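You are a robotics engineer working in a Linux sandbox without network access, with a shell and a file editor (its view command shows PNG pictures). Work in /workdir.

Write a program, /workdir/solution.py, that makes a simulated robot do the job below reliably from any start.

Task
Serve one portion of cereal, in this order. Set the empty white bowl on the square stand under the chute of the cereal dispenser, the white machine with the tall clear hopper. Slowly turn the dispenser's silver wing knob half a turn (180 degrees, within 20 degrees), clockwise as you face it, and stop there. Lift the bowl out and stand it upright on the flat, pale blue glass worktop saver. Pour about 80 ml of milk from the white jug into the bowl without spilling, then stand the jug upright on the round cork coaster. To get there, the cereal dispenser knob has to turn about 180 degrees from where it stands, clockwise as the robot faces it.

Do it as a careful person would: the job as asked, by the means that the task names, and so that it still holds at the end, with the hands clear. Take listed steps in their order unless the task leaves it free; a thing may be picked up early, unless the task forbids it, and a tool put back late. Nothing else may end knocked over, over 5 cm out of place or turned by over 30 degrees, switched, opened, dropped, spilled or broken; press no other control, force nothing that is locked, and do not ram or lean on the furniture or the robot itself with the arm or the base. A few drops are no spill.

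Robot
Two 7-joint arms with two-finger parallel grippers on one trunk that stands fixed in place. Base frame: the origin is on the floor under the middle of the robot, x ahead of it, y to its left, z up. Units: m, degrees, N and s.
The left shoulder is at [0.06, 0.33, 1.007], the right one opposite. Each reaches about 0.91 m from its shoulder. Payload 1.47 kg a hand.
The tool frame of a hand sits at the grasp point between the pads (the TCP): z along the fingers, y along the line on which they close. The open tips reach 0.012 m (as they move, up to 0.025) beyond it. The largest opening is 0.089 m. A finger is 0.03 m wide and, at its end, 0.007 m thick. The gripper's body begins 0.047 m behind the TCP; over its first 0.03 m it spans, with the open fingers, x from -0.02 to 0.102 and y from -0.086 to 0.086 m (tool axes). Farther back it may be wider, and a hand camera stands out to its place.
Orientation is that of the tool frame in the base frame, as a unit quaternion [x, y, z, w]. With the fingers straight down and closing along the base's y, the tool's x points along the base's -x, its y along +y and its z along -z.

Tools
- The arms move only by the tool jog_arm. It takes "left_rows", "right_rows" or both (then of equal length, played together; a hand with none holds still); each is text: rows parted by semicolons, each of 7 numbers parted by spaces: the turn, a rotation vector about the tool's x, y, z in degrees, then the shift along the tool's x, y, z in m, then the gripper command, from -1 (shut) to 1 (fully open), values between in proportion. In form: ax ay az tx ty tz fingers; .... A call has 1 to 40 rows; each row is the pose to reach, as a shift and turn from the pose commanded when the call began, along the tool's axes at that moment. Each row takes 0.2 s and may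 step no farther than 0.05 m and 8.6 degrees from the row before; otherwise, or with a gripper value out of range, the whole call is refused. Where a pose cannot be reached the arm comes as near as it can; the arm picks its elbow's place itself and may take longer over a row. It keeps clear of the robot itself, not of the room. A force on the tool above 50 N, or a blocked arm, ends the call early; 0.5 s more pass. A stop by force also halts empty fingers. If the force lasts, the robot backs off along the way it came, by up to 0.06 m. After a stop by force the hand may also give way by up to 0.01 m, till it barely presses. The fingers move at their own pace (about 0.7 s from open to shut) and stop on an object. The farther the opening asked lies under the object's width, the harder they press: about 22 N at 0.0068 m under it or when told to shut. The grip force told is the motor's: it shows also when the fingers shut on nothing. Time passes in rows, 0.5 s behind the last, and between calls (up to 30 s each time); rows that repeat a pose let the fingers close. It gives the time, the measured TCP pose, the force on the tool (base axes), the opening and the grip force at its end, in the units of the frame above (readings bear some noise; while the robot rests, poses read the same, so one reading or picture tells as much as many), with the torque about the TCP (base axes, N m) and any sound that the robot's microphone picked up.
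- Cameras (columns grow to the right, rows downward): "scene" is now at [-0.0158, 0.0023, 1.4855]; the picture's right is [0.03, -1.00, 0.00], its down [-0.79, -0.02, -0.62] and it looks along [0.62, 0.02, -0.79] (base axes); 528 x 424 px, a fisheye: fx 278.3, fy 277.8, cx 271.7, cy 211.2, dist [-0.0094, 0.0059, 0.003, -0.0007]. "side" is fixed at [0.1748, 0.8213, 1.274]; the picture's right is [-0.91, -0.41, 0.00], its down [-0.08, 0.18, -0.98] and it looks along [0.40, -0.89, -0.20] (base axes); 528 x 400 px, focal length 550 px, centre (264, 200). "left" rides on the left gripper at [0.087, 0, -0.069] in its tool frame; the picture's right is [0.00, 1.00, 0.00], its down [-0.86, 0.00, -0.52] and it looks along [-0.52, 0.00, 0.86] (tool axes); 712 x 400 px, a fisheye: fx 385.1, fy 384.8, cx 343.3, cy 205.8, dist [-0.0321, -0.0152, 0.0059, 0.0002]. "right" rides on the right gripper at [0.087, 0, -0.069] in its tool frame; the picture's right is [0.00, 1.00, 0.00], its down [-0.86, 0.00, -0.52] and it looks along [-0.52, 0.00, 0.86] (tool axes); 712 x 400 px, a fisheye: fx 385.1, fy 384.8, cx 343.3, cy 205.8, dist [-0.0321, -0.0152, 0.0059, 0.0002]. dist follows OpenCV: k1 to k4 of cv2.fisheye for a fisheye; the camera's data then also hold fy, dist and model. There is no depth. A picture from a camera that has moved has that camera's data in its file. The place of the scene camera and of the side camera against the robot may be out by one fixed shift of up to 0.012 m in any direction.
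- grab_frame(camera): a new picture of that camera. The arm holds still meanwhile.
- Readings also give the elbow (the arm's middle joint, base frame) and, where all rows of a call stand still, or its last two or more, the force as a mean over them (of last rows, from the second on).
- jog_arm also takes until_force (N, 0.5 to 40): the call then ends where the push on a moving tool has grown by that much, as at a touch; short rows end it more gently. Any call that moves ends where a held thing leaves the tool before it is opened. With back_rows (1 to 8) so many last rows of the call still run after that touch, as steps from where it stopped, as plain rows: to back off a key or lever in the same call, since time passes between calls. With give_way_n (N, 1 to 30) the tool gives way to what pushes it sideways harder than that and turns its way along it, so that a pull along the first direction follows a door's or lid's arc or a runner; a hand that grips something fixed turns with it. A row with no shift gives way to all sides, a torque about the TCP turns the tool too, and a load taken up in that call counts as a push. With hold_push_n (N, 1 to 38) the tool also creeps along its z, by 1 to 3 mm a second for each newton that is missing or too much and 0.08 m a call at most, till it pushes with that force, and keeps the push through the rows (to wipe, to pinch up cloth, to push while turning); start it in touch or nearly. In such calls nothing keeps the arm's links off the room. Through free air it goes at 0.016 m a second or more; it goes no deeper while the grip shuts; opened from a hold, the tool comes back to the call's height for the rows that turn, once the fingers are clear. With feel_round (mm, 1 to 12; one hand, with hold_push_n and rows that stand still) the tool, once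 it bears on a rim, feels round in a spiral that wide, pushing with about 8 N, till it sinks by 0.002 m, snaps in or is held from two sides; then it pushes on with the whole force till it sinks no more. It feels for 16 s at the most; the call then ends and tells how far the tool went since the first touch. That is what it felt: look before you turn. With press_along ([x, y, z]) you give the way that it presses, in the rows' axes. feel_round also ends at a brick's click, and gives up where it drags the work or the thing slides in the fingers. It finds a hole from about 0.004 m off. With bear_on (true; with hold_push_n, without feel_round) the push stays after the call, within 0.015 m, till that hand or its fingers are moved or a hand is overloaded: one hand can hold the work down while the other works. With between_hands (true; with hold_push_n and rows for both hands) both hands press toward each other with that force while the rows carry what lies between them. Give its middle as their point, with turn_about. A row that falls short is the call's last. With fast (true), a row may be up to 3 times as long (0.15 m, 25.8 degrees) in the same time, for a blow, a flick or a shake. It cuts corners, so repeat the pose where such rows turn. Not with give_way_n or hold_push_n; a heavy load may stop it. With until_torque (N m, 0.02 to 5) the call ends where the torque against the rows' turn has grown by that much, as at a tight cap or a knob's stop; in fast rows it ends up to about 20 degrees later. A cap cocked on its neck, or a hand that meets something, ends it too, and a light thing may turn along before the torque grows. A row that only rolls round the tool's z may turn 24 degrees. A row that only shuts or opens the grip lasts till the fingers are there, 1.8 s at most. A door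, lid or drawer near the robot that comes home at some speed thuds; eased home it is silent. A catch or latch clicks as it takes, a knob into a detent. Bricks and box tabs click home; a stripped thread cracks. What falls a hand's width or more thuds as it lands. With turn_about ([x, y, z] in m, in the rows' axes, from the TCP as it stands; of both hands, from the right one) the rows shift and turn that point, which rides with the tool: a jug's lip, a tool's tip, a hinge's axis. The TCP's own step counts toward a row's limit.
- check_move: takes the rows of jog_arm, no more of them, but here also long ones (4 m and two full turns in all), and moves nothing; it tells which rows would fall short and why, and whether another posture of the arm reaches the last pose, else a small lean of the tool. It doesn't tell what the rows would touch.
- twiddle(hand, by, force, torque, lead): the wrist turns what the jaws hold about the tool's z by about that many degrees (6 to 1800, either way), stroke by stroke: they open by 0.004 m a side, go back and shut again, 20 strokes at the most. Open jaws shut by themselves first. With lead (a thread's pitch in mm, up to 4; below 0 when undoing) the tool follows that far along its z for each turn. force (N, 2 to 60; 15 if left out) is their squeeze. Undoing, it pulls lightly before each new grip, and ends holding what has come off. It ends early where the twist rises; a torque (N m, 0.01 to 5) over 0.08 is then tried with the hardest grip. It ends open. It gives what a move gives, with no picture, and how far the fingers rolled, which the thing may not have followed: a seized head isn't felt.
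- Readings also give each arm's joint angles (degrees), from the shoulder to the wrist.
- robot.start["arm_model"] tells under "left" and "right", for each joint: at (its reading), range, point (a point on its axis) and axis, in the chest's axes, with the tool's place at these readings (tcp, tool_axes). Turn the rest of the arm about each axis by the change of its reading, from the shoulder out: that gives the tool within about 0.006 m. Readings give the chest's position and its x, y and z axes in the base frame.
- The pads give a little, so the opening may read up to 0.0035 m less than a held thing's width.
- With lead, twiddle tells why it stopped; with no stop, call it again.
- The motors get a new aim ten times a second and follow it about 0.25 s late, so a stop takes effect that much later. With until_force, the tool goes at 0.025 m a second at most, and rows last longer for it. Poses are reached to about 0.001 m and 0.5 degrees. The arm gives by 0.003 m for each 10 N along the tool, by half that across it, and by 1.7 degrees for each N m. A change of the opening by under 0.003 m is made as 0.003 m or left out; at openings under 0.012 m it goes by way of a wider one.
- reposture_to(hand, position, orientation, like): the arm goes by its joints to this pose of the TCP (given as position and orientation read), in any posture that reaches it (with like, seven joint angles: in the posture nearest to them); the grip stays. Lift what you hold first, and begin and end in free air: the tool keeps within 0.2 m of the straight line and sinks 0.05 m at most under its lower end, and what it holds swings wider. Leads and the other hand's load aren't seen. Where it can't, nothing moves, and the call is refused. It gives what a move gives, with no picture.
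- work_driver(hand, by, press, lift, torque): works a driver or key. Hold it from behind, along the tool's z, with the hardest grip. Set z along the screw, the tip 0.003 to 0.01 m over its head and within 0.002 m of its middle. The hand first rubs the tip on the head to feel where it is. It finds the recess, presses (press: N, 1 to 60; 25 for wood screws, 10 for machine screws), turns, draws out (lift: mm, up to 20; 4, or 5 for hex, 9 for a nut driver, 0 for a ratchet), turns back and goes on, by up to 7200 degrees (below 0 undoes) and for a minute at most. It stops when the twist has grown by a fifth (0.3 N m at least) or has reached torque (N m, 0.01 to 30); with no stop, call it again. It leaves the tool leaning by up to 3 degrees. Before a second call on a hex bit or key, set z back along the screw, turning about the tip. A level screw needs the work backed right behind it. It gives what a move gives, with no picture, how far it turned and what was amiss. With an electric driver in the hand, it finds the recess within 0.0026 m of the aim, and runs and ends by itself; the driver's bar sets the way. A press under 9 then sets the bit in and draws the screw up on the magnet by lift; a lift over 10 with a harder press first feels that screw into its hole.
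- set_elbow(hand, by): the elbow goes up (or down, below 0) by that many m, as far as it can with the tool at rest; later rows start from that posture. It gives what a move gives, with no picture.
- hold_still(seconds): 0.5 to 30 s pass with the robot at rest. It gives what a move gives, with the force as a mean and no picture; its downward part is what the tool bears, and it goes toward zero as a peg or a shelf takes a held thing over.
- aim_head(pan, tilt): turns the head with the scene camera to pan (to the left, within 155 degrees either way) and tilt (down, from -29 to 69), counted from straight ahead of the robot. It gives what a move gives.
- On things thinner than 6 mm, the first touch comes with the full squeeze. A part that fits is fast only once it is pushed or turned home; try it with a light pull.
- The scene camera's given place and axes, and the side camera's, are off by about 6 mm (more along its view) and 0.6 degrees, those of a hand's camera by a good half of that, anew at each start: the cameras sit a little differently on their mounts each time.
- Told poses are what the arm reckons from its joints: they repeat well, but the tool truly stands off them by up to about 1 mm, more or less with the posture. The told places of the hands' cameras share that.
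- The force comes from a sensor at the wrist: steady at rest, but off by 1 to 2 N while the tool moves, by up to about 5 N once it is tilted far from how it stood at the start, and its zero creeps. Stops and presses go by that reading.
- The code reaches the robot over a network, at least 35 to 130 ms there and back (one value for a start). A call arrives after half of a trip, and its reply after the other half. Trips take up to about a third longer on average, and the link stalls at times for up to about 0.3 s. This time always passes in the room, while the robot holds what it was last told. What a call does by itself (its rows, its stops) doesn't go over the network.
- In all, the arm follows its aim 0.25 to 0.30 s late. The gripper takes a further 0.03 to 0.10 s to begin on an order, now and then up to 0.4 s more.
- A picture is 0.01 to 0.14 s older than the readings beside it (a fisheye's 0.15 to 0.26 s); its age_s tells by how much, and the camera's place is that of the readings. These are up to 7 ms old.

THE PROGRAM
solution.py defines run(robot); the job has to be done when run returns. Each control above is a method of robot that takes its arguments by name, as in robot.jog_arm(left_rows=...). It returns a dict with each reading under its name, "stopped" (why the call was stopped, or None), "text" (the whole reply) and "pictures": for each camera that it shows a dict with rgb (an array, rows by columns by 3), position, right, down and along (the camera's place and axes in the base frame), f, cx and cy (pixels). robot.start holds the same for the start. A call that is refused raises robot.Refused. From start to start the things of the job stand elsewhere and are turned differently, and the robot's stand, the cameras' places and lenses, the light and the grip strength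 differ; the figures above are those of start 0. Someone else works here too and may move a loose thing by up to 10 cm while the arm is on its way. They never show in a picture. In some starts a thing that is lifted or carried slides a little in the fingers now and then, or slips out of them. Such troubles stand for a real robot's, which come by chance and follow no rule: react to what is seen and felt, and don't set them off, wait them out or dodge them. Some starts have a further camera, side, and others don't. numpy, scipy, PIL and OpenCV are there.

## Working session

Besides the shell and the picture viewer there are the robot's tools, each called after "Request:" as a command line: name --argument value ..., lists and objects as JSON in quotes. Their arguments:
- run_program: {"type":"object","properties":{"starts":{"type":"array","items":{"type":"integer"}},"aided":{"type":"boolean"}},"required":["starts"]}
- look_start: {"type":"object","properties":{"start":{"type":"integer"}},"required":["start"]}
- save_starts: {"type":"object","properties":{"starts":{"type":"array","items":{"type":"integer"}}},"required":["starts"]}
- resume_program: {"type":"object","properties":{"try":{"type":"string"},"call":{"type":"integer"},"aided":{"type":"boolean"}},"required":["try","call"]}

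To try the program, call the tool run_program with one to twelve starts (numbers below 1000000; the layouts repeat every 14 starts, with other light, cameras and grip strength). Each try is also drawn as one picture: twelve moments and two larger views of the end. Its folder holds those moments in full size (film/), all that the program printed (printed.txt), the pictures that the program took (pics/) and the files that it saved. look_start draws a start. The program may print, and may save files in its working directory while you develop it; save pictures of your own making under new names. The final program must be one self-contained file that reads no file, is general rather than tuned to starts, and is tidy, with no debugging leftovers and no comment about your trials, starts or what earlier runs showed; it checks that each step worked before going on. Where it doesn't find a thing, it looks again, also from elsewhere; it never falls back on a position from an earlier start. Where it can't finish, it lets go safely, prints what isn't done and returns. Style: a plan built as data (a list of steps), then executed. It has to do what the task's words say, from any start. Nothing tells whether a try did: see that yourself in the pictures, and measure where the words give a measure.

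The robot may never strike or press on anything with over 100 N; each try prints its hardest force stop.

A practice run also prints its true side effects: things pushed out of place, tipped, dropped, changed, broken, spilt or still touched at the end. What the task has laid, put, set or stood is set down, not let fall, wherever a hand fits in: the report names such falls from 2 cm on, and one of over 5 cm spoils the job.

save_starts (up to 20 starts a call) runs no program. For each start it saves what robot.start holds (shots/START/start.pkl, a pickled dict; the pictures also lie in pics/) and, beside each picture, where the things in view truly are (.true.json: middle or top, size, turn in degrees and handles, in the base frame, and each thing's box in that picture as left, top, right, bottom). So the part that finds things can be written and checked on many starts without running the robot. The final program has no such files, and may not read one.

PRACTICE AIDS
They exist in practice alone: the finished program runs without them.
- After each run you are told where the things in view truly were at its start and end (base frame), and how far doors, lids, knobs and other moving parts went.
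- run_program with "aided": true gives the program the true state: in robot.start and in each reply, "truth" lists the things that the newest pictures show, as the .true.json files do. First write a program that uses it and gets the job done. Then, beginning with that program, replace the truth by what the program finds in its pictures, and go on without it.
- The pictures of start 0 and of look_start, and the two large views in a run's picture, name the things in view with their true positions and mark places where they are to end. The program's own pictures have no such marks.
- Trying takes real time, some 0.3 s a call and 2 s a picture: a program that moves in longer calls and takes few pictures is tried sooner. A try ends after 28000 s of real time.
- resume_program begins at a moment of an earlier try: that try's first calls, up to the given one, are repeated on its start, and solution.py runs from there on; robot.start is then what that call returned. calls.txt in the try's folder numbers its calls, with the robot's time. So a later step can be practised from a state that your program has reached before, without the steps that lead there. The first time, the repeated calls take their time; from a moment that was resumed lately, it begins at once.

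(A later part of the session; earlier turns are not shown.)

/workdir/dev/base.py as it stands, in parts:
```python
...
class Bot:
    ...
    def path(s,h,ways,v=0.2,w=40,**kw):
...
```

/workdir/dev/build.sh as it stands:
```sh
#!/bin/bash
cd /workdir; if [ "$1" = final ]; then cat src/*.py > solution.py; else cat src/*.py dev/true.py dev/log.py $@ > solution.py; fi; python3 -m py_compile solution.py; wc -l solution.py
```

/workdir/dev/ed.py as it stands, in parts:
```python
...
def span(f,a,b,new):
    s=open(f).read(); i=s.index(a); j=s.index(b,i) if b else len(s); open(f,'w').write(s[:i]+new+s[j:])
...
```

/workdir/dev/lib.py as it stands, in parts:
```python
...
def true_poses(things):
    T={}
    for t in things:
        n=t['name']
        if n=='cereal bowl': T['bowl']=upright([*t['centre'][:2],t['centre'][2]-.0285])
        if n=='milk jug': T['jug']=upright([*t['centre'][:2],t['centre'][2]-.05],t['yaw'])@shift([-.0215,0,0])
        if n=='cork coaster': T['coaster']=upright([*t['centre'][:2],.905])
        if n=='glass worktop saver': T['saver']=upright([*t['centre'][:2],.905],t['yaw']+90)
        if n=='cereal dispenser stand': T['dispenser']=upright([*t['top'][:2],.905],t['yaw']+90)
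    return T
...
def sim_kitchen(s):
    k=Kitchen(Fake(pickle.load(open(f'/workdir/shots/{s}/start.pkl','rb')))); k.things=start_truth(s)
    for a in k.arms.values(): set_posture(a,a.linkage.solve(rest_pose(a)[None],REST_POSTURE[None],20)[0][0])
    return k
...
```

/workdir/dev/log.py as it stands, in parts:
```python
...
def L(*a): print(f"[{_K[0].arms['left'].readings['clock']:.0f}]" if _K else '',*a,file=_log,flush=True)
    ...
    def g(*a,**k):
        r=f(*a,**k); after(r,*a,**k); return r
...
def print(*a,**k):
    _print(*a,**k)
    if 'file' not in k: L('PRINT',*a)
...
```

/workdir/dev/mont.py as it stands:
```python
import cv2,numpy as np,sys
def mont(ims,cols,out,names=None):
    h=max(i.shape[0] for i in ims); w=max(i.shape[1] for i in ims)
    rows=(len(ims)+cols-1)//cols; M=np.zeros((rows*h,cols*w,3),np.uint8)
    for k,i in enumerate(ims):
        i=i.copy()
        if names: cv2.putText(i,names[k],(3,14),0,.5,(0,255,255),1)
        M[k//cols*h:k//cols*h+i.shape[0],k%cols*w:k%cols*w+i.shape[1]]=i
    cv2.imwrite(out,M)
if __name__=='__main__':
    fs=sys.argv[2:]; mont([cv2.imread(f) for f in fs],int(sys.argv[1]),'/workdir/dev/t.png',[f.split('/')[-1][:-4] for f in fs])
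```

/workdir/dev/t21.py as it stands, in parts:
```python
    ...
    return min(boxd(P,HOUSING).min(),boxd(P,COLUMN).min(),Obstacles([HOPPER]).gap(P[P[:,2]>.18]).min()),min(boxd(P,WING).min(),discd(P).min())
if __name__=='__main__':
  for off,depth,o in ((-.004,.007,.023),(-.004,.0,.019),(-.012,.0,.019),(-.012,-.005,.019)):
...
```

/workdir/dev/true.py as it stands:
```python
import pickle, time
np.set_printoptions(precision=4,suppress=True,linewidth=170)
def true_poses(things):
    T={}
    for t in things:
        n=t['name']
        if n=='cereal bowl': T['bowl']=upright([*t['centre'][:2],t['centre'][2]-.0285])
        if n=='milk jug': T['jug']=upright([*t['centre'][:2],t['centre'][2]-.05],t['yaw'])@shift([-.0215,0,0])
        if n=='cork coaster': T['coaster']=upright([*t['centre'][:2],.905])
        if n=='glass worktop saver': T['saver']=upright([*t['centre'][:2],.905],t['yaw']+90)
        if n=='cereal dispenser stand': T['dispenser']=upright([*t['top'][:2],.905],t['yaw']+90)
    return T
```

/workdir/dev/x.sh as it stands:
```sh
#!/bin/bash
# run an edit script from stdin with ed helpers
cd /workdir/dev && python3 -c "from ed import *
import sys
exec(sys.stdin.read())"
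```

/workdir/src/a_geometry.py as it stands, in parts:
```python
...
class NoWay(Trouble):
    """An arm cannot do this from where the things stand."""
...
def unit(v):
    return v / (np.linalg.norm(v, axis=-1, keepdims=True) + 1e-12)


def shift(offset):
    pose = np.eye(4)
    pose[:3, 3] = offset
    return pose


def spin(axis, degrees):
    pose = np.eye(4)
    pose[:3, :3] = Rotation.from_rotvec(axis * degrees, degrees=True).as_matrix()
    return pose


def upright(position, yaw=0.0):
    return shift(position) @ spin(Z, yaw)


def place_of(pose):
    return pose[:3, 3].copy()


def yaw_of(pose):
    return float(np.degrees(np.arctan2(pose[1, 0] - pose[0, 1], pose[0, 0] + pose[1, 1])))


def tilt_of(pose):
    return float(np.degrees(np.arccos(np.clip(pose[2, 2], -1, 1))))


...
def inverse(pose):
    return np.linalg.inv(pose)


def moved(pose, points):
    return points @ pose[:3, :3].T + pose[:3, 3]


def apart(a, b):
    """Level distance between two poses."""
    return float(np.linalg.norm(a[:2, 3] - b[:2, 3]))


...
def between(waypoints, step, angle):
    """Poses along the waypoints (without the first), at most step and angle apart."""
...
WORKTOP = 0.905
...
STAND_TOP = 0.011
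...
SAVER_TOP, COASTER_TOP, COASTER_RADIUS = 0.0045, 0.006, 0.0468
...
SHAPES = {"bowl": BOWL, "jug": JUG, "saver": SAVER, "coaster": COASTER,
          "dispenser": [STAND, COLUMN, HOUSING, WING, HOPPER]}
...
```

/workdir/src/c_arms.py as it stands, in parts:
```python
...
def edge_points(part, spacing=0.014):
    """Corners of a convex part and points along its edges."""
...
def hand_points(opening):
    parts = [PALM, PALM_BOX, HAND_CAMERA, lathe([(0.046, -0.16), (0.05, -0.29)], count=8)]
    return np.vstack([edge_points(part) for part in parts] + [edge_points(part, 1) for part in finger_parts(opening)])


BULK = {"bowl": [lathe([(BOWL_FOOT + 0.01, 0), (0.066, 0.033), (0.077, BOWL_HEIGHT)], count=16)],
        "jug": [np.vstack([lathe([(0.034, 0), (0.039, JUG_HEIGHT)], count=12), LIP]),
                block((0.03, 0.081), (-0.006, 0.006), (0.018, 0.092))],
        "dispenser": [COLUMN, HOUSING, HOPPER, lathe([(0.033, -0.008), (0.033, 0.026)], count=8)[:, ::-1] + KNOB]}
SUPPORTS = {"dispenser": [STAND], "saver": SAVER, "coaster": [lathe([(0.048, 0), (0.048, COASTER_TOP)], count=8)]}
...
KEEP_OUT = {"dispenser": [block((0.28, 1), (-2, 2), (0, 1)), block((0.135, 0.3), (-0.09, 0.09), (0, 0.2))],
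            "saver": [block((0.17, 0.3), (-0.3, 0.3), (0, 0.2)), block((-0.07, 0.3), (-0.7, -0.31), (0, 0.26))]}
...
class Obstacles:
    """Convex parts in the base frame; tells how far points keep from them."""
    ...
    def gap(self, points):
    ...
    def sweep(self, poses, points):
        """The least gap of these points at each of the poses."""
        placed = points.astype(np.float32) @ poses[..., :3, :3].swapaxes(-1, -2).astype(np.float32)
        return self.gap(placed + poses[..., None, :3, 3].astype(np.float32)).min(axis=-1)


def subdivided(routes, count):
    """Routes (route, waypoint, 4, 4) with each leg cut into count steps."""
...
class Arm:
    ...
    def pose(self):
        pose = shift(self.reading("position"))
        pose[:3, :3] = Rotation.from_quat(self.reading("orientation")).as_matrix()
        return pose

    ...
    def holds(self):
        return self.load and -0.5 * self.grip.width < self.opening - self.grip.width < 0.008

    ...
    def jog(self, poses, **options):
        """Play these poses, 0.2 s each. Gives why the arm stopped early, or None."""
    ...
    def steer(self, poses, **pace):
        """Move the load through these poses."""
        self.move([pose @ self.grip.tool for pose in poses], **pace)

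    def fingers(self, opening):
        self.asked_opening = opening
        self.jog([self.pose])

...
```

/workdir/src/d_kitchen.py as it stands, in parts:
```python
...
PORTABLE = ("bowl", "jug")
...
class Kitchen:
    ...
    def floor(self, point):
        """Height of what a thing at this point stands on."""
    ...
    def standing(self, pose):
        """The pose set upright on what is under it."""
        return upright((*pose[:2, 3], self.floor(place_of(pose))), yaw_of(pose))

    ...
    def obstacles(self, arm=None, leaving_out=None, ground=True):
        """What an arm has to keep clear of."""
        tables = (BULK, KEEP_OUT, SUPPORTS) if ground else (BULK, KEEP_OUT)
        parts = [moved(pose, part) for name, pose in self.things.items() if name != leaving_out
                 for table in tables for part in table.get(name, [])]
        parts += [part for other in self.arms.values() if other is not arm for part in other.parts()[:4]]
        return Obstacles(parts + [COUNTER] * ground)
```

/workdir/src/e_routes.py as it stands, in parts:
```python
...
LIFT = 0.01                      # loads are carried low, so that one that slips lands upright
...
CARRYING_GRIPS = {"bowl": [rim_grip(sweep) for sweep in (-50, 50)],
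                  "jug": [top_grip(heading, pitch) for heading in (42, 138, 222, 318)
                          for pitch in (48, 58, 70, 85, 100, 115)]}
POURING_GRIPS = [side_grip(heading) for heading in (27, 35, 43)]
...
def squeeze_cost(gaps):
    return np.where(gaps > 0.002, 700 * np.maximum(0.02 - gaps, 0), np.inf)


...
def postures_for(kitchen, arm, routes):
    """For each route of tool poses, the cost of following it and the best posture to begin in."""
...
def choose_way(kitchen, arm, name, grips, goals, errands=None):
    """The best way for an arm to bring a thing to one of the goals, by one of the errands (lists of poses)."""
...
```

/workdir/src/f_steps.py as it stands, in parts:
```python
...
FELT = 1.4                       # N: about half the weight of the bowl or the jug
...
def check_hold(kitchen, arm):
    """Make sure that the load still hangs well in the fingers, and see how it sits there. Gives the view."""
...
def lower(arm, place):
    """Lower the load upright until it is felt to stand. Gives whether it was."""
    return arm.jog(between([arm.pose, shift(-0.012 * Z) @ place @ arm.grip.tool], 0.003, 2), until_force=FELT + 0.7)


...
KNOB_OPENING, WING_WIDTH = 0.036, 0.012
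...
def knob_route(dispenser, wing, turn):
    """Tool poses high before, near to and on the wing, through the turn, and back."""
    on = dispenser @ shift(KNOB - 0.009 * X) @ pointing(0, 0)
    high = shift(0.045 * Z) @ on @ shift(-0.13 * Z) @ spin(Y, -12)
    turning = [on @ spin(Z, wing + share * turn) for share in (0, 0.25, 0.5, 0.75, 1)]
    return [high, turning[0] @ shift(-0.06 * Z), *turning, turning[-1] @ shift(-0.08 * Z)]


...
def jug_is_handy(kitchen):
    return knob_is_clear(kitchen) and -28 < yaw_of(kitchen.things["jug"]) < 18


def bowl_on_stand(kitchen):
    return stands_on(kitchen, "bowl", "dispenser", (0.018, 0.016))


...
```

```bash
cd /workdir && dev/x.sh <<'E'
span(E,'def haul(start','def squeeze_cost','''def carrying_height(floor):
    return max(floor + LIFT - 0.002, WORKTOP + COASTER_TOP + LIFT)


def lifted(pose):
    return upright((*pose[:2, 3], carrying_height(pose[2, 3])), yaw_of(pose))


def haul(start, goal, turn, bend):
    """A thing's poses on a low, bent way that turns it in the middle: out, half way, in, over the goal, on it."""
    a, b, yaw = place_of(start), place_of(goal), yaw_of(start)
    a[2] = b[2] = max(carrying_height(b[2]), min(a[2], carrying_height(WORKTOP + STAND_TOP)))
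    leg = unit(b - a) * min(0.11, np.linalg.norm(b - a) / 2.5)
    out, into = a + moved(spin(Z, bend), leg), b - moved(spin(Z, -bend), leg)
    return [upright(out, yaw), upright((out + into) / 2, yaw + turn / 2), upright(into, yaw + turn),
            upright(b, yaw + turn), goal]


''')
span(E,'            carried = subdivided(path[None], 4)[0]','            if cost < best.cost:','''            carried = np.array([path[1], *between(path[1:-1], 0.016, 10)])
            for gaps in (air.sweep(carried, load) + 0.004, room.sweep(carried @ grip.tool, hand_points(grip.width))):
                leeway = max(0.004 - gaps[0], 0) if arm.load else 0        # a tight spot may be left
                cost += squeeze_cost(gaps.min() + leeway)
            cost += 5 * any(apart(pose, kitchen.things["coaster"]) < 0.095 for pose in carried)
''')
sub(F,'''    if tilt_of(arm.load_pose) < 15 and arm.borne < FELT:
        raise''','''    headroom = moved(arm.load_pose, SHAPES[name][0])[:, 2].min() - kitchen.floor(place_of(arm.load_pose))
    if arm.borne < FELT and (headroom < 0.005 or sighting.seen < 0.2):
        raise''')
span(F,'    if arm.holds() and (arm.borne','    if arm.load:\n        let_go','''    if arm.holds():
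        place = kitchen.standing(arm.load_pose)
        if tilt_of(arm.load_pose) > 5:
            arm.jog(between([arm.pose, shift(0.005 * Z) @ place @ arm.grip.tool], 0.003, 2), until_force=6)
        lower(arm, place)
''')
sub(F,'(0.085, 0.145)','(0.06, 0.1)')
sub(F,'TRIES = 5','TRIES = 7')
E
time python3 dev/t16.py 1 2>&1 | tail -30 | cut -c1-120; cat dev/t16.py
```

```text
1 jug 1.6s c7 g0.0 eNone (59,70,up)>(-53,70,up) yaw-11 q[25, 2, 5, 98, 11, 63, -33]
1 bowl 1.7s c25 g0.0 eNone (-56,35,up)>(-56,35,up) yaw55 q[-32, 20, -19, 90, 58, 93, -81]
1 bowl 3.5s c35 g0.0 eNone (84,35,up)>(51,35,up) yaw162 q[-1, 18, 16, 94, 56, 60, -130]
1 jug 5.8s c27 g0.0 e90 (24,15,up)>(80,15,up) yaw45 q[21, -34, -53, 144, 75, 35, -119]
3 jug 1.7s c5 g1.0 eNone (87,58,up)>(31,58,up) yaw-11 q[23, 7, 7, 97, 29, 61, -68]
3 bowl 1.4s c25 g0.0 eNone (-36,35,up)>(-56,35,up) yaw55 q[-26, 11, -12, 102, 63, 66, -69]
3 bowl 3.3s c35 g0.0 eNone (84,35,up)>(51,35,up) yaw162 q[-1, 18, 16, 94, 56, 60, -130]
3 jug 5.8s c26 g0.0 e90 (24,15,up)>(65,15,up) yaw30 q[21, -33, -53, 144, 75, 36, -119]
5 jug 1.2s c24 g1.0 eNone (37,58,up)>(-89,58,up) yaw49 q[18, -9, 16, 118, 6, 39, -7]
5 bowl 2.0s c28 g0.0 eNone (-36,35,up)>(-56,35,up) yaw55 q[-23, 9, 3, 107, 64, 49, -61]
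5 bowl 3.1s c35 g0.0 eNone (84,35,up)>(31,35,up) yaw142 q[35, 19, -34, 95, 69, 75, -138]
5 the right arm has no clear way with the jug 0.1s
7 jug 1.5s c9 g1.0 eNone (53,58,up)>(-53,58,up) yaw-11 q[-20, 3, 53, 106, 12, 43, -27]
7 bowl 1.8s c28 g0.0 eNone (-36,35,up)>(-46,35,up) yaw65 q[-13, 16, -39, 99, 68, 78, -74]
7 bowl 2.9s c37 g0.0 eNone (84,35,up)>(51,35,up) yaw162 q[-4, 29, 21, 80, 49, 61, -125]
7 jug 5.1s c24 g2.0 e90 (32,15,up)>(43,15,up) yaw0 q[33, -7, -72, 127, 83, 62, -122]
9 jug 1.5s c10 g1.0 eNone (54,58,up)>(-53,58,up) yaw-11 q[-9, -21, 29, 125, 36, 51, -50]
9 bowl 1.5s c26 g0.0 eNone (-56,35,up)>(-56,35,up) yaw55 q[-16, -2, -8, 118, 60, 67, -73]
9 bowl 3.0s c35 g0.0 eNone (84,35,up)>(31,35,up) yaw142 q[35, 19, -34, 95, 69, 75, -138]
9 jug 5.9s c29 g2.0 e90 (32,15,up)>(58,15,up) yaw15 q[-26, -2, -26, 126, 80, 76, -123]
11 jug 1.5s c6 g1.0 eNone (52,58,up)>(31,58,up) yaw-11 q[33, -1, 4, 110, 12, 41, -21]
11 bowl 1.6s c28 g0.0 eNone (-26,35,up)>(-46,35,up) yaw65 q[-9, 10, -19, 106, 68, 49, -61]
11 bowl 3.0s c38 g0.0 eNone (84,35,up)>(51,35,up) yaw162 q[13, 31, 4, 76, 57, 62, -125]
11 jug 4.5s c24 g0.0 e90 (24,15,up)>(65,15,up) yaw30 q[33, -28, -53, 140, 89, 28, -125]
13 jug 2.8s c35 g0.0 eNone (28,70,up)>(67,70,up) yaw-71 q[32, 6, 9, 94, -6, 61, 15]
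13 bowl 1.7s c28 g0.0 eNone (-46,35,up)>(-46,35,up) yaw65 q[-30, 15, -17, 96, 61, 82, -76]
13 bowl 2.8s c37 g0.0 eNone (84,35,up)>(51,35,up) yaw162 q[-4, 29, 21, 80, 49, 61, -125]
13 jug 9.0s c40 g0.0 e45 (-36,15,up)>(-25,15,up) yaw-60 q[-34, -22, 41, 141, -97, 33, 127]
from lib import *
for s in range(int(sys.argv[1]),14,2):
    k=sim_kitchen(s); L,R=k.arms['left'],k.arms['right']
    if s==0: print(L.posture)
    for arm,n,grips,goals,er in((R,'jug',None,parking_places,None),(L,'bowl',None,stand_places,None),(R,'bowl',None,saver_places,None),(R,'jug',POURING_GRIPS,coaster_places,pouring_errands)):
        t=time.time()
        try:
            w=choose_way(k,arm,n,grips or CARRYING_GRIPS[n],goals(k),er and er(k)); k.things[n]=w.path[-1]
            print(s,n,f'{time.time()-t:.1f}s',describe(w))
        except NoWay as e: print(s,e,f'{time.time()-t:.1f}s'); break
real	1m22.037s
user	2m10.643s
sys	0m0.269s
```

```bash
cd /workdir && cat > dev/t31.py <<'E'
import os; os.environ['OMP_NUM_THREADS']=os.environ['OPENBLAS_NUM_THREADS']='1'
from lib import *
def free(k,name,pose):
    pts=np.vstack([edge_points(q,0.02) for q in (BULK.get(name) or SUPPORTS[name])])
    P=moved(pose,pts)
    if P[:,0].min()<0.41 or P[:,0].max()>0.93: return False
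    parts=[]
    for o,T in k.things.items():
        if o==name: continue
        on=name in PORTABLE and o=='saver' and k.floor(place_of(k.things[name]))>WORKTOP+.001
        if on: 
            if np.any(np.abs(place_of(inverse(T)@pose)[:2])>(0.105,0.165)): return False
            continue
        for q in BULK.get(o,[])+SUPPORTS.get(o,[]):
            Q=moved(T,q); parts.append(np.vstack([Q,Q*(1,1,0)+(0,0,WORKTOP-.01)]) if o in SUPPORTS and any(q is s for s in SUPPORTS[o]) else Q)
    return Obstacles(parts).gap(P).min()>0.008 and Obstacles([moved(k.things[o],q) for o in KEEP_OUT for q in KEEP_OUT[o] if o!=name]).gap(P).min()>0
def shove(k,name,rng):
    for _ in range(200):
        a,d=rng.uniform(0,6.283),rng.uniform(.04,.1)
        P=shift((d*np.cos(a),d*np.sin(a),0))@k.things[name]@spin(Z,rng.uniform(-20,20)*(name!='saver'))
        if free(k,name,P): k.things[name]=P; return f"{name}->{np.round(place_of(P)[:2],2).tolist()} y{yaw_of(P):.0f}"
    return 'none'
def sim(seed):
    rng=np.random.default_rng(seed); s=seed%14
    k=sim_kitchen(s); L,R=k.arms['left'],k.arms['right']
    case=['bowl0','jug0','coaster0','saver0','jug4','bowl4','jug0','bowl0'][(seed//14)%8]
    note=shove(k,case[:-1],rng) if case[-1]=='0' else ''
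    cs=[]
    def go(arm,n,goals,grips=None,er=None):
        w=choose_way(k,arm,n,grips or CARRYING_GRIPS[n],goals(k),er and er(k)); k.things[n]=w.path[-1]; cs.append(round(w.cost))
    try:
        for i in range(4):
            if not jug_is_handy(k): go(R,'jug',parking_places)
        go(L,'bowl',stand_places)
        route=knob_route(k.things['dispenser'],0,180)
        if k.obstacles(L,leaving_out='dispenser').sweep(np.array(route),hand_points(KNOB_OPENING)).min()<.005 or not np.isfinite(postures_for(k,L,np.array([route]))[0][0]): raise NoWay('knob')
        go(R,'bowl',saver_places)
        if case[-1]=='4': note=shove(k,case[:-1],rng)
        for i in range(3):
            try: go(R,'jug',coaster_places,POURING_GRIPS,pouring_errands); break
            except NoWay:
                cs.append('repark'); go(R,'jug',parking_places)
        else: raise NoWay('pour')
        return f"ok {seed} {case} {note} {cs}"
    except NoWay as e: return f"FAIL {seed} {case} {note} {cs} {e}"
if __name__=='__main__':
    for seed in (range(int(sys.argv[1]),int(sys.argv[2]),2) if sys.argv[1]!='l' else map(int,sys.argv[2:])): print(sim(seed),flush=True)
E
(nohup python3 dev/t31.py 0 112 > /tmp/mc0.txt 2>&1 &) ; (nohup python3 dev/t31.py 1 112 > /tmp/mc1.txt 2>&1 &); sleep 570; cat /tmp/mc?.txt | wc -l; grep -h "FAIL\|repark\|Err" /tmp/mc?.txt
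```

```text
68
```

```bash
cd /workdir && sleep 400; cat /tmp/mc?.txt | wc -l; grep -h "FAIL\|repark\|Err" /tmp/mc?.txt; cat /tmp/mc?.txt | awk '{n=split($0,a,"["); print a[n]}' | tr -d '],' | awk '{m=0; for(i=1;i<=NF;i++) if($i+0>m)m=$i+0; print m, NF}' | sort -rn | head -8 | tr '\n' ';'
```

```text
110
68 4;38 5;38 4;38 4;38 4;38 4;38 4;38 4;
```

```bash
cd /workdir && cat > dev/faults.py <<'E'
import os
_rng=np.random.default_rng(int.from_bytes(os.urandom(4),'little')); _done=set()
_cw=choose_way
def choose_way(k,arm,name,grips,goals,errands=None):
    key=(name,arm.side,bool(arm.load),len(goals),bool(errands))
    if key not in _done and not (arm.load and errands):
        _done.add(key)
        if _rng.random()<0.6:
            a=_rng.uniform(0,6.283); D=shift((.095*np.cos(a),.095*np.sin(a),0))
            if not arm.load and not bowl_on_stand(k) or (not arm.load and name=='jug'):
                k.things[name]=D@k.things[name]; L('FAULT belief',name,place_of(D))
            elif arm.load:
                s=min(('saver','coaster','dispenser'),key=lambda s:apart(goals[0].pose,k.things[s])-(0.15 if s=='saver' and apart(goals[0].pose,k.things['coaster'])>.01 and apart(goals[0].pose,k.things['dispenser'])>.01 else 0))
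                if s!='dispenser':
                    k.things[s]=D@k.things[s]; goals=[g._replace(pose=D@g.pose) for g in goals]; L('FAULT belief',s,place_of(D))
    return _cw(k,arm,name,grips,goals,errands)
_br=bring
def bring(k,arm,poses):
    key=(arm.load,arm.side,'slip',bool(k.milk))
    if len(poses)>1 and key not in _done:
        _done.add(key)
        if _rng.random()<(0.8 if arm.load=='bowl' else 0.3):
            i=_rng.integers(0,len(poses)); share=_rng.uniform(.2,.9)
            if i: _br(k,arm,poses[:i])
            steps=between([arm.load_pose,poses[i]],.004,3); arm.steer([steps[int(share*len(steps))]],speed=.025,rate=20)
            L('FAULT slip',arm.load,place_of(arm.load_pose)); arm.fingers(0.016 if arm.load=='bowl' else 0.085); arm.fingers(0)
            check_hold(k,arm); poses=poses[i:]
    return _br(k,arm,poses)
E
dev/build.sh dev/faults.py
```

```text
1654 solution.py
```

Request:
run_program --starts '[42,43,44,45,46,49]' --aided true

```text
start 42: the program ran to its end; ended at 438 s after 243 calls; force stops 0; side effects: none; picture: runs/015_start42/film.png
truly, at the start (base frame, m): cereal bowl middle [0.741, 0.258, 0.933], turned -176.0 degrees; cereal dispenser stand top [0.705, 0.02, 0.916], turned -90.0 degrees; cereal dispenser knob middle [0.662, 0.02, 1.064], turned to 0.0 degrees (shut 0.0, open 360.0); glass worktop saver middle [0.71, -0.33, 0.907], turned -88.0 degrees; milk jug middle [0.523, 0.021, 0.955], turned -39.0 degrees; cork coaster middle [0.485, -0.222, 0.908], turned -111.0 degrees
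truly, at the end (base frame, m): cereal bowl middle [0.697, -0.27, 0.938], turned 164.0 degrees; cereal dispenser stand top [0.705, 0.02, 0.916], turned -90.0 degrees; cereal dispenser knob middle [0.661, 0.021, 1.064], turned to 179.9 degrees (shut 0.0, open 360.0); glass worktop saver middle [0.71, -0.33, 0.907], turned -88.0 degrees; milk jug middle [0.506, -0.227, 0.961], turned -14.0 degrees; cork coaster middle [0.485, -0.222, 0.908], turned -111.0 degrees; kettle switch middle [0.671, -0.73, 0.943], turned to 0.0 degrees (shut 0.0, open 14.0)
truly, parts that move: cereal dispenser knob turns from 0 (shut) to 360 (open) degrees: 0 at the start, 0 to 179.9 on the way, 179.9 at the end; kettle switch turns from 0 (shut) to 14 (open) degrees: 0 at the start, 0 to 0 on the way, 0 at the end; kettle lid turns from 0 (shut) to 82 (open) degrees: -0 at the start, -0 to -0 on the way, -0 at the end; swing bin flap turns from -65 (shut) to 65 (open) degrees: 0 at the start, 0 to 0 on the way, 0 at the end
set the bowl on the stand: the bowl meets something
stand the jug on the coaster: the jug has slid in the fingers
stand the jug on the coaster: the jug has slid in the fingers
done: knob turned by 180 degrees, 81 ml of milk poured

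start 43: the program ran to its end; ended at 412 s after 235 calls; force stops 0; side effects: none; picture: runs/015_start43/film.png
truly, at the start (base frame, m): cereal bowl middle [0.568, 0.446, 0.933], turned -143.0 degrees; cereal dispenser stand top [0.705, 0.07, 0.916], turned -90.0 degrees; cereal dispenser knob middle [0.662, 0.07, 1.064], turned to 0.0 degrees (shut 0.0, open 360.0); glass worktop saver middle [0.71, -0.28, 0.907], turned -88.0 degrees; milk jug middle [0.548, 0.038, 0.955], turned 101.0 degrees; cork coaster middle [0.477, -0.158, 0.908], turned 84.0 degrees
truly, at the end (base frame, m): cereal bowl middle [0.7, -0.26, 0.938], turned 177.0 degrees; cereal dispenser stand top [0.704, 0.071, 0.916], turned -90.0 degrees; cereal dispenser knob middle [0.661, 0.071, 1.064], turned to 179.9 degrees (shut 0.0, open 360.0); glass worktop saver middle [0.71, -0.28, 0.907], turned -88.0 degrees; milk jug middle [0.491, -0.143, 0.961], turned 45.0 degrees; cork coaster middle [0.477, -0.158, 0.908], turned 84.0 degrees; kettle switch middle [0.671, -0.68, 0.943], turned to 0.0 degrees (shut 0.0, open 14.0)
truly, parts that move: cereal dispenser knob turns from 0 (shut) to 360 (open) degrees: 0 at the start, 0 to 179.9 on the way, 179.9 at the end; kettle switch turns from 0 (shut) to 14 (open) degrees: 0 at the start, 0 to 0 on the way, 0 at the end; kettle lid turns from 0 (shut) to 82 (open) degrees: -0 at the start, -0 to -0 on the way, -0 at the end; swing bin flap turns from -65 (shut) to 65 (open) degrees: 0 at the start, 0 to 0 on the way, 0 at the end
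set the bowl on the stand: the bowl meets something
stand the bowl on the saver: the bowl meets something
done: knob turned by 180 degrees, 83 ml of milk poured

start 44: the program ran to its end; ended at 231 s after 103 calls; force stops 0; side effects: none; picture: runs/015_start44/film.png
truly, at the start (base frame, m): cereal bowl middle [0.755, 0.336, 0.933], turned 89.0 degrees; cereal dispenser stand top [0.705, -0.03, 0.916], turned -90.0 degrees; cereal dispenser knob middle [0.662, -0.03, 1.064], turned to 0.0 degrees (shut 0.0, open 360.0); glass worktop saver middle [0.71, -0.38, 0.907], turned -88.0 degrees; milk jug middle [0.518, 0.029, 0.955], turned 19.0 degrees; cork coaster middle [0.505, -0.364, 0.908], turned 165.0 degrees; cereal dispenser middle [0.72, -0.03, 1.1], turned -90.0 degrees
truly, at the end (base frame, m): cereal bowl middle [0.706, -0.031, 0.945], turned 61.0 degrees; cereal dispenser stand top [0.705, -0.029, 0.916], turned -90.0 degrees; cereal dispenser knob middle [0.661, -0.029, 1.064], turned to 180.0 degrees (shut 0.0, open 360.0); glass worktop saver middle [0.71, -0.38, 0.907], turned -88.0 degrees; milk jug middle [0.646, -0.395, 0.96], turned -2.0 degrees; cork coaster middle [0.505, -0.364, 0.908], turned 165.0 degrees
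truly, parts that move: cereal dispenser knob turns from 0 (shut) to 360 (open) degrees: 0 at the start, 0 to 180 on the way, 180 at the end; kettle switch turns from 0 (shut) to 14 (open) degrees: 0 at the start, 0 to 0 on the way, 0 at the end; kettle lid turns from 0 (shut) to 82 (open) degrees: -0 at the start, -0 to -0 on the way, -0 at the end; wall switch of the power bank socket turns from -12 (shut) to 12 (open) degrees: 12 at the start, 12 to 12 on the way, 12 at the end
move the jug out of the way of the knob: the jug meets something
stand the bowl on the saver: the right arm has no clear way with the bowl
stand the bowl on the saver: the right arm has no clear way with the bowl
stand the bowl on the saver: the right arm has no clear way with the bowl
stand the bowl on the saver: the right arm has no clear way with the bowl
stand the bowl on the saver: the right arm has no clear way with the bowl
stand the bowl on the saver: the right arm has no clear way with the bowl
stand the bowl on the saver: the right arm has no clear way with the bowl
not done: stand the bowl on the saver; pour the milk; stand the jug on the coaster

start 45: the program ran to its end; ended at 463 s after 233 calls; force stops 0; side effects: none; picture: runs/015_start45/film.png
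truly, at the start (base frame, m): cereal bowl middle [0.675, 0.434, 0.933], turned -34.0 degrees; cereal dispenser stand top [0.705, 0.07, 0.916], turned -90.0 degrees; cereal dispenser knob middle [0.662, 0.07, 1.064], turned to 0.0 degrees (shut 0.0, open 360.0); glass worktop saver middle [0.71, -0.28, 0.907], turned -88.0 degrees; milk jug middle [0.537, 0.124, 0.955], turned 45.0 degrees; cork coaster middle [0.5, -0.303, 0.908], turned -8.0 degrees
truly, at the end (base frame, m): cereal bowl middle [0.7, -0.262, 0.938], turned -79.0 degrees; cereal dispenser stand top [0.705, 0.069, 0.916], turned -90.0 degrees; cereal dispenser knob middle [0.661, 0.068, 1.064], turned to 181.2 degrees (shut 0.0, open 360.0); glass worktop saver middle [0.71, -0.28, 0.907], turned -88.0 degrees; milk jug middle [0.519, -0.293, 0.961], turned 31.0 degrees; cork coaster middle [0.5, -0.303, 0.908], turned -8.0 degrees; kettle switch middle [0.671, -0.68, 0.943], turned to 0.0 degrees (shut 0.0, open 14.0)
truly, parts that move: cereal dispenser knob turns from 0 (shut) to 360 (open) degrees: 0 at the start, 0 to 181.3 on the way, 181.2 at the end; kettle switch turns from 0 (shut) to 14 (open) degrees: 0 at the start, 0 to 0 on the way, 0 at the end; kettle lid turns from 0 (shut) to 82 (open) degrees: -0 at the start, -0 to -0 on the way, -0 at the end; wall switch of the power bank socket turns from -12 (shut) to 12 (open) degrees: 12 at the start, 12 to 12 on the way, 12 at the end; swing bin flap turns from -65 (shut) to 65 (open) degrees: 0 at the start, 0 to 0 on the way, 0 at the end
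pour the milk: the jug has slid in the fingers
stand the jug on the coaster: the jug has slid in the fingers
done: knob turned by 180 degrees, 80 ml of milk poured

start 46: the program ran to its end; ended at 435 s after 231 calls; force stops 0; side effects: none; picture: runs/015_start46/film.png
truly, at the start (base frame, m): cereal bowl middle [0.595, 0.432, 0.933], turned 130.0 degrees; cereal dispenser stand top [0.705, 0.07, 0.916], turned -90.0 degrees; cereal dispenser knob middle [0.662, 0.07, 1.064], turned to 0.0 degrees (shut 0.0, open 360.0); glass worktop saver middle [0.71, -0.28, 0.907], turned -88.0 degrees; milk jug middle [0.513, -0.004, 0.955], turned -3.0 degrees; cork coaster middle [0.494, -0.266, 0.908], turned -178.0 degrees
truly, at the end (base frame, m): cereal bowl middle [0.698, -0.261, 0.938], turned 90.0 degrees; cereal dispenser stand top [0.705, 0.07, 0.916], turned -90.0 degrees; cereal dispenser knob middle [0.662, 0.07, 1.064], turned to 179.9 degrees (shut 0.0, open 360.0); glass worktop saver middle [0.71, -0.28, 0.907], turned -88.0 degrees; milk jug middle [0.513, -0.272, 0.961], turned -14.0 degrees; cork coaster middle [0.494, -0.266, 0.908], turned -178.0 degrees; kettle switch middle [0.671, -0.68, 0.943], turned to 0.0 degrees (shut 0.0, open 14.0)
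truly, parts that move: cereal dispenser knob turns from 0 (shut) to 360 (open) degrees: 0 at the start, 0 to 179.9 on the way, 179.9 at the end; kettle switch turns from 0 (shut) to 14 (open) degrees: 0 at the start, 0 to 0 on the way, 0 at the end; kettle lid turns from 0 (shut) to 82 (open) degrees: -0 at the start, -0 to -0 on the way, -0 at the end; wall switch of the power bank socket turns from -12 (shut) to 12 (open) degrees: 12 at the start, 12 to 12 on the way, 12 at the end; swing bin flap turns from -65 (shut) to 65 (open) degrees: 0 at the start, 0 to 0 on the way, 0 at the end
stand the bowl on the saver: the bowl rests on something
stand the jug on the coaster: the jug has slid in the fingers
stand the jug on the coaster: the jug has slid in the fingers
done: knob turned by 180 degrees, 79 ml of milk poured

start 49: the program ran to its end; ended at 476 s after 260 calls; force stops 0; side effects: none; picture: runs/015_start49/film.png
truly, at the start (base frame, m): cereal bowl middle [0.636, 0.49, 0.933], turned 114.0 degrees; cereal dispenser stand top [0.755, 0.07, 0.916], turned -90.0 degrees; cereal dispenser knob middle [0.712, 0.07, 1.064], turned to 0.0 degrees (shut 0.0, open 360.0); glass worktop saver middle [0.76, -0.28, 0.907], turned -88.0 degrees; milk jug middle [0.59, 0.095, 0.955], turned 95.0 degrees; cork coaster middle [0.54, -0.305, 0.908], turned 10.0 degrees
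truly, at the end (base frame, m): cereal bowl middle [0.75, -0.26, 0.938], turned 89.0 degrees; cereal dispenser stand top [0.754, 0.071, 0.916], turned -90.0 degrees; cereal dispenser knob middle [0.71, 0.072, 1.064], turned to 177.5 degrees (shut 0.0, open 360.0); glass worktop saver middle [0.76, -0.28, 0.907], turned -88.0 degrees; milk jug middle [0.561, -0.305, 0.961], turned 1.0 degrees; cork coaster middle [0.54, -0.305, 0.908], turned 10.0 degrees
truly, parts that move: cereal dispenser knob turns from 0 (shut) to 360 (open) degrees: 0 at the start, 0 to 180.3 on the way, 177.5 at the end; kettle lid turns from 0 (shut) to 82 (open) degrees: -0 at the start, -0 to -0 on the way, -0 at the end; kettle switch turns from 0 (shut) to 14 (open) degrees: 0 at the start, 0 to 0 on the way, 0 at the end; swing bin flap turns from -65 (shut) to 65 (open) degrees: 0 at the start, 0 to 0 on the way, 0 at the end
move the jug out of the way of the knob: the right arm has no clear way with the jug
move the jug out of the way of the knob: the jug has slid in the fingers
stand the bowl on the saver: the bowl meets something
stand the jug on the coaster: the jug has slid in the fingers
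stand the jug on the coaster: the jug meets something
done: knob turned by 180 degrees, 82 ml of milk poured
```

```bash
cd /workdir && for s in 42 43 44 45 46 49; do echo == $s; grep -a "FAULT\|PRINT" runs/015_start$s/log.txt | cut -c1-110 | uniq -f1; done; echo; grep -a -A8 "FAULT slip" runs/015_start44/log.txt | cut -c1-170;  grep -a -A8 "FAULT slip" runs/015_start43/log.txt | cut -c1-170
```

```text
== 42
[39] FAULT belief saver [-0.0931 -0.0189  0.    ]
[86] FAULT belief bowl [ 0.0552 -0.0773  0.    ]
[115] FAULT slip bowl [0.7027 0.2239 0.9237]
[120] PRINT set the bowl on the stand: the bowl meets something
[238] FAULT belief saver [-0.0583 -0.075   0.    ]
[333] FAULT belief coaster [-0.008  -0.0947  0.    ]
[339] FAULT slip jug [ 0.613  -0.4359  0.9248]
[342] PRINT stand the jug on the coaster: the jug has slid in the fingers
[438] PRINT done: knob turned by 180 degrees, 81 ml of milk poured
== 43
[12] FAULT belief jug [ 0.0105 -0.0944  0.    ]
[41] FAULT belief saver [-0.0214  0.0926  0.    ]
[88] FAULT belief bowl [-0.095  -0.0003  0.    ]
[122] FAULT slip bowl [0.6277 0.2833 0.9245]
[126] PRINT set the bowl on the stand: the bowl meets something
[249] FAULT slip bowl [ 0.7017 -0.1459  0.9219]
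[254] PRINT stand the bowl on the saver: the bowl meets something
[304] FAULT belief jug [ 0.0927 -0.0209  0.    ]
[373] FAULT belief coaster [-0.0149 -0.0938  0.    ]
[412] PRINT done: knob turned by 180 degrees, 83 ml of milk poured
== 44
[38] FAULT belief saver [-0.0526 -0.0791  0.    ]
[63] FAULT slip jug [ 0.6217 -0.393   0.9225]
[68] PRINT move the jug out of the way of the knob: the jug meets something
[114] FAULT slip bowl [0.6582 0.1097 0.9242]
[178] PRINT stand the bowl on the saver: the right arm has no clear way with the bowl
[178] PRINT not done: stand the bowl on the saver; pour the milk; stand the jug on the coaster
== 45
[12] FAULT belief jug [0.0728 0.0611 0.    ]
[55] FAULT belief saver [-0.077  -0.0556  0.    ]
[137] FAULT slip bowl [0.6933 0.2141 0.923 ]
[258] FAULT belief jug [0.0005 0.095  0.    ]
[318] PRINT pour the milk: the jug has slid in the fingers
[380] FAULT belief coaster [-0.0713  0.0628  0.    ]
[389] FAULT slip jug [ 0.5669 -0.4058  0.9231]
[392] PRINT stand the jug on the coaster: the jug has slid in the fingers
[463] PRINT done: knob turned by 180 degrees, 80 ml of milk poured
== 46
[86] FAULT belief bowl [-0.0927 -0.0207  0.    ]
[120] FAULT slip bowl [0.6568 0.2306 0.9239]
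[206] FAULT belief saver [-0.0872 -0.0376  0.    ]
[222] FAULT slip bowl [ 0.6414 -0.1766  0.921 ]
[224] PRINT stand the bowl on the saver: the bowl rests on something
[333] FAULT belief coaster [-0.0856 -0.0412  0.    ]
[337] FAULT slip jug [ 0.6417 -0.3844  0.9236]
[340] PRINT stand the jug on the coaster: the jug has slid in the fingers
[435] PRINT done: knob turned by 180 degrees, 79 ml of milk poured
== 49
[14] FAULT belief jug [ 0.0945 -0.01    0.    ]
[14] PRINT move the jug out of the way of the knob: the right arm has no clear way with the jug
[51] FAULT belief saver [-0.0113  0.0943  0.    ]
[54] PRINT move the jug out of the way of the knob: the jug has slid in the fingers
[140] FAULT slip bowl [0.6528 0.4385 0.9235]
[237] FAULT belief saver [-0.035  -0.0883  0.    ]
[249] FAULT slip bowl [ 0.7395 -0.0591  0.9237]
[255] PRINT stand the bowl on the saver: the bowl meets something
[358] FAULT belief coaster [-0.0254  0.0915  0.    ]
[362] FAULT slip jug [ 0.7075 -0.404   0.9264]
[364] PRINT stand the jug on the coaster: the jug has slid in the fingers
[376] FAULT belief jug [-0.087  -0.0382  0.    ]
[416] PRINT stand the jug on the coaster: the jug meets something
[476] PRINT done: knob turned by 180 degrees, 82 ml of milk poured

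[63] FAULT slip jug [ 0.6217 -0.393   0.9225]
[64]    #34 jog r [0.622, -0.392, 1.0] q [7, 2, -8, 118, -36, 40, 68] F [0.3, 0.3, -0.5] w 0.0848  
[66]    #35 jog r [0.621, -0.392, 1.0] q [7, 2, -8, 118, -36, 40, 68] F [-0.4, -0.1, -0.3] w 0.0736  
[66]  #36 right hold jug 0.85/0.47 best 0.85 n1 err(-5,2,8,-2d) borne -0.2 tilt 3.8 true 0 grip [-2.0, 1.0, 82.0]
[68]    #37 jog r [0.621, -0.393, 1.0] q [7, 2, -8, 118, -36, 40, 68] F [-0.1, -1.0, -0.6] w 0.0736 stopped in row 3 (right hand): the force on the tool changed by as muc
[68]  #38 right hold jug 0.82/0.48 best 0.82 n1 err(-5,2,6,-2d) borne 0.1 tilt 3.0 true 0 grip [-3.0, 2.0, 84.0]
[68] PRINT move the jug out of the way of the knob: the jug meets something
[69]    #39 jog r [0.622, -0.392, 1.0] q [7, 2, -8, 118, -36, 40, 69] F [0.4, 0.8, -0.3] w 0.0736 stopped in row 2 (right hand): the force on the tool changed by as much 
[70]    #40 jog r [0.622, -0.392, 1.0] q [7, 2, -8, 118, -36, 40, 69] F [0.3, 0.9, -0.5] w 0.0888  
--
[114] FAULT slip bowl [0.6582 0.1097 0.9242]
[115]    #62 jog l [0.689, 0.171, 0.974] q [-7, 17, 17, 111, 78, 29, -72] F [0.7, 0.3, -0.4] w 0.0156  
[116]    #63 jog l [0.689, 0.171, 0.974] q [-7, 17, 17, 111, 78, 29, -72] F [0.6, -0.3, 0.0] w 0.0076  
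[116]  #64 left hold bowl 0.89/0.29 best 0.89 n1 err(-0,5,3) borne 0.4 tilt 1.9 true 1 grip [69.0, 0.0, 52.0]
[119]    #65 jog l [0.69, 0.141, 0.975] q [-6, 19, 17, 108, 76, 31, -71] F [0.9, -0.2, -2.2] w 0.0076 stopped in row 10 (left hand): the force on the tool changed by as m
[119]  #66 left hold bowl 0.80/0.28 best 0.80 n1 err(-0,5,2) borne 2.6 tilt 1.5 true 1 grip [69.0, -1.0, 55.0]
[122]    #67 jog l [0.691, 0.12, 0.98] q [-4, 20, 17, 106, 72, 32, -66] F [0.7, -0.3, -2.5] w 0.0076  
[122]  #68 left hold bowl 0.81/0.34 best 0.81 n1 err(-1,3,2) borne 2.9 tilt 0.2 true 2 grip [70.0, -0.0, 54.0]
[122]  #68 left spot dispenser True sup0.91 seen0.48 n1 err(0,1,1,-0d) [0.705, -0.029, 0.906]
[122] FAULT slip bowl [0.6277 0.2833 0.9245]
[123]    #72 jog l [0.665, 0.34, 0.975] q [-12, 17, -4, 109, 70, 58, -82] F [0.6, 0.8, -0.5] w 0.0161  
[124]    #73 jog l [0.665, 0.34, 0.974] q [-12, 17, -4, 109, 70, 58, -82] F [-0.2, 0.0, -0.1] w 0.0055  
[124]  #74 left hold bowl 0.94/0.40 best 0.94 n1 err(1,4,2) borne 0.3 tilt 1.4 true 1 grip [69.0, 0.0, 54.0]
[126]    #75 jog l [0.669, 0.329, 0.976] q [-11, 17, -4, 109, 70, 57, -81] F [-0.1, -0.4, -2.9] w 0.0055 stopped in row 6 (left hand): the force on the tool changed by as
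[126]  #76 left hold bowl 0.95/0.38 best 0.95 n1 err(0,3,2) borne 3.1 tilt 0.6 true 0 grip [69.0, 1.0, 55.0]
[126] PRINT set the bowl on the stand: the bowl meets something
[128]    #77 jog l [0.669, 0.33, 0.961] q [-11, 18, -4, 109, 71, 57, -82] F [0.0, -0.1, -2.5] w 0.0055 stopped in row 8 (left hand): the force on the tool changed by as m
[129]    #78 jog l [0.669, 0.33, 0.961] q [-11, 18, -4, 109, 71, 57, -82] F [-0.1, 0.0, -0.1] w 0.0228  
--
[249] FAULT slip bowl [ 0.7017 -0.1459  0.9219]
[250]    #142 jog r [0.637, -0.128, 0.974] q [-4, 10, 19, 120, 86, 28, -142] F [-0.6, 0.9, -0.2] w 0.0163  
[252]    #143 jog r [0.637, -0.128, 0.974] q [-4, 10, 19, 120, 85, 28, -142] F [-0.3, 1.2, 0.8] w 0.0087  
[252]  #144 right hold bowl 0.98/0.48 best 0.98 n1 err(-2,0,1) borne 0.0 tilt 1.2 true 1 grip [68.0, 1.0, 53.0]
[254]    #145 jog r [0.636, -0.13, 0.974] q [-4, 9, 20, 120, 86, 26, -142] F [-0.1, 0.6, -2.2] w 0.0087 stopped in row 3 (right hand): the force on the tool changed by as
[254]  #146 right hold bowl 0.98/0.48 best 0.98 n1 err(-1,1,0) borne 3.0 tilt 0.1 true 0 grip [69.0, 1.0, 54.0]
[254] PRINT stand the bowl on the saver: the bowl meets something
[256]    #147 jog r [0.636, -0.13, 0.964] q [-4, 10, 20, 120, 89, 26, -146] F [0.4, 0.5, -0.9] w 0.0087 stopped in row 7 (right hand): the force on the tool changed by as
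[258]    #148 jog r [0.636, -0.13, 0.963] q [-4, 10, 20, 120, 89, 26, -146] F [-0.1, 0.4, 0.7] w 0.0232  
```

```bash
cd /workdir && for s in 42 46 49; do echo == $s; n=$(grep -an "PRINT stand the jug" runs/015_start$s/log.txt | tail -1 | cut -d: -f1); sed -n "$((n-14)),$((n+3))p" runs/015_start$s/log.txt | grep -av "scene spot" | cut -c1-165; done
```

```text
== 42
[362]    #205 jog r [0.59, -0.453, 1.052] q [-22, 4, 2, 102, 19, 65, -66] F [0.3, 0.0, -0.4] w 0.0888  
[362]  #206 right spot jug True sup0.95 seen0.98 n1 err(-1,1,-0,0d) [0.609, -0.438, 0.91]
[362]  #206 right spot dispenser False sup0.23 seen0.22 n9 err(-1,3,0,0d) [0.704, 0.023, 0.905]
[367]    #207 jog r [0.61, -0.437, 0.986] q [-20, 8, 4, 108, 20, 54, -67] F [0.0, 0.4, -0.2] w 0.0888  
[369]    #208 jog r [0.609, -0.438, 0.986] q [-20, 8, 4, 108, 20, 54, -67] F [0.9, 0.1, -0.4] w 0.0736  
[370]    #209 jog r [0.609, -0.438, 0.998] q [-20, 8, 4, 107, 20, 56, -67] F [0.3, -0.1, -3.3] w 0.0732  
[370]  #210 right hold jug 0.60/0.59 best 0.61 n13 err(1,2,-1,-1d) borne 3.1 tilt 0.4 true 0 grip [1.0, 1.0, 78.0]
[370]  #210 right spot coaster True sup0.98 seen0.51 n1 err(-1,1,1) [0.484, -0.221, 0.906]
[370] WAY right jug c7 g0.0 eNone (40,70,up)>(28,70,up) yaw-15 q[-20, 8, 4, 107, 20, 56, -67]
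[375]    #212 jog r [0.601, -0.425, 0.999] q [-20, 6, 4, 109, 20, 55, -66] F [-0.3, 0.4, -0.2] w 0.0744 stopped in row 6 (right hand): the force on the tool changed 
[375] PRINT stand the jug on the coaster: the jug has slid in the fingers
[378]    #214 jog r [0.601, -0.424, 0.999] q [-19, 6, 4, 109, 19, 55, -65] F [0.2, -0.2, -0.4] w 0.0728 stopped in row 2 (right hand): the force on the tool changed 
[379]    #215 jog r [0.601, -0.425, 0.998] q [-19, 6, 4, 109, 19, 55, -65] F [0.3, 0.0, -0.5] w 0.0888  
[382]    #216 jog r [0.582, -0.44, 1.064] q [-21, 2, 2, 104, 18, 65, -64] F [0.2, 0.1, -0.4] w 0.0888  
== 46
[359]    #193 jog r [0.621, -0.401, 1.052] q [-15, 7, 2, 99, 18, 62, -60] F [-0.2, 0.5, 0.0] w 0.0888  
[359]  #194 right spot jug True sup0.94 seen0.98 n1 err(-1,1,-1,0d) [0.639, -0.385, 0.909]
[359]  #194 right spot dispenser False sup0.23 seen0.16 n9 err(-0,-1,-1,-0d) [0.705, 0.069, 0.904]
[364]    #195 jog r [0.64, -0.385, 0.986] q [-14, 12, 3, 104, 18, 52, -60] F [0.0, 0.6, 0.1] w 0.0888  
[365]    #196 jog r [0.64, -0.385, 0.986] q [-14, 12, 3, 104, 19, 53, -60] F [0.1, 0.6, 0.0] w 0.0735  
[367]    #197 jog r [0.64, -0.386, 0.998] q [-14, 11, 3, 103, 18, 54, -59] F [-0.1, 0.5, -2.8] w 0.0733  
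[367]  #198 right hold jug 0.65/0.59 best 0.66 n13 err(-1,0,-2,-1d) borne 2.9 tilt 0.5 true 0 grip [1.0, 0.0, 79.0]
[367]  #198 right spot coaster True sup0.99 seen1.00 n1 err(-2,-0,-1) [0.492, -0.266, 0.904]
[367] WAY right jug c9 g0.0 eNone (40,70,up)>(42,70,up) yaw0 q[-14, 11, 3, 103, 18, 54, -59]
[372]    #200 jog r [0.614, -0.386, 0.999] q [-14, 6, 3, 109, 19, 53, -61] F [-0.3, 0.7, 0.2] w 0.0743 stopped in row 9 (right hand): the force on the tool changed b
[372] PRINT stand the jug on the coaster: the jug has slid in the fingers
[375]    #202 jog r [0.614, -0.386, 0.999] q [-14, 6, 3, 109, 19, 53, -61] F [0.7, 0.5, 0.0] w 0.0729 stopped in row 2 (right hand): the force on the tool changed by
[376]    #203 jog r [0.614, -0.386, 0.999] q [-14, 6, 3, 109, 19, 53, -61] F [0.1, 0.5, 0.0] w 0.0888  
[379]    #204 jog r [0.595, -0.401, 1.065] q [-15, 1, 2, 104, 18, 63, -60] F [0.0, 0.6, -0.3] w 0.0888  
== 49
[406]    #221 jog r [0.703, -0.408, 0.989] q [6, 19, -8, 99, -29, 42, 63] F [-0.5, 0.1, -0.1] w 0.0888  
[408]    #222 jog r [0.704, -0.408, 0.989] q [6, 19, -8, 98, -29, 43, 62] F [-0.2, 0.1, 0.3] w 0.0733  
[409]    #223 jog r [0.704, -0.406, 1.0] q [6, 18, -8, 97, -28, 44, 62] F [-0.3, 0.3, -2.8] w 0.0733  
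[409]  #224 right hold jug 0.90/0.46 best 0.90 n1 err(-2,1,2,-1d) borne 2.7 tilt 1.9 true 1 grip [-0.0, 0.0, 77.0]
[409]  #224 right spot coaster False sup0.07 seen0.40 n9 err(-1,-1,0) [0.539, -0.306, 0.905]
[409] WAY right jug c7 g1.0 eNone (-46,58,up)>(-41,56,up) yaw0 q[6, 18, -8, 97, -28, 44, 62]
[413]    #226 jog r [0.666, -0.384, 1.0] q [9, 11, -8, 108, -32, 42, 67] F [-1.1, -0.2, -0.2] w 0.0742 stopped in row 12 (right hand): the force on the tool changed 
[413]  #227 right hold jug 0.20/0.45 best 0.88 n13 err(-6,0,8,-2d) borne 0.1 tilt 4.5 true 0 grip [4.0, -2.0, 82.0]
[416]    #228 jog r [0.664, -0.383, 1.0] q [9, 10, -8, 108, -34, 42, 69] F [-0.7, 0.0, -0.1] w 0.0733 stopped in row 3 (right hand): the force on the tool changed by
[416]  #229 right hold jug 0.93/0.48 best 0.93 n1 err(-6,0,8,-1d) borne 0.0 tilt 4.2 true 0 grip [3.0, -3.0, 83.0]
[416] PRINT stand the jug on the coaster: the jug meets something
[418]    #230 jog r [0.664, -0.383, 1.0] q [9, 10, -8, 108, -34, 42, 69] F [-0.7, 0.2, 0.0] w 0.0733 stopped in row 2 (right hand): the force on the tool changed by 
[419]    #231 jog r [0.664, -0.382, 1.0] q [9, 10, -8, 109, -34, 41, 69] F [-0.6, 0.2, -0.2] w 0.0884  
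[421]    #232 jog r [0.636, -0.355, 1.058] q [11, 3, -6, 109, -32, 50, 68] F [-0.3, 0.1, -0.4] w 0.0884  
```

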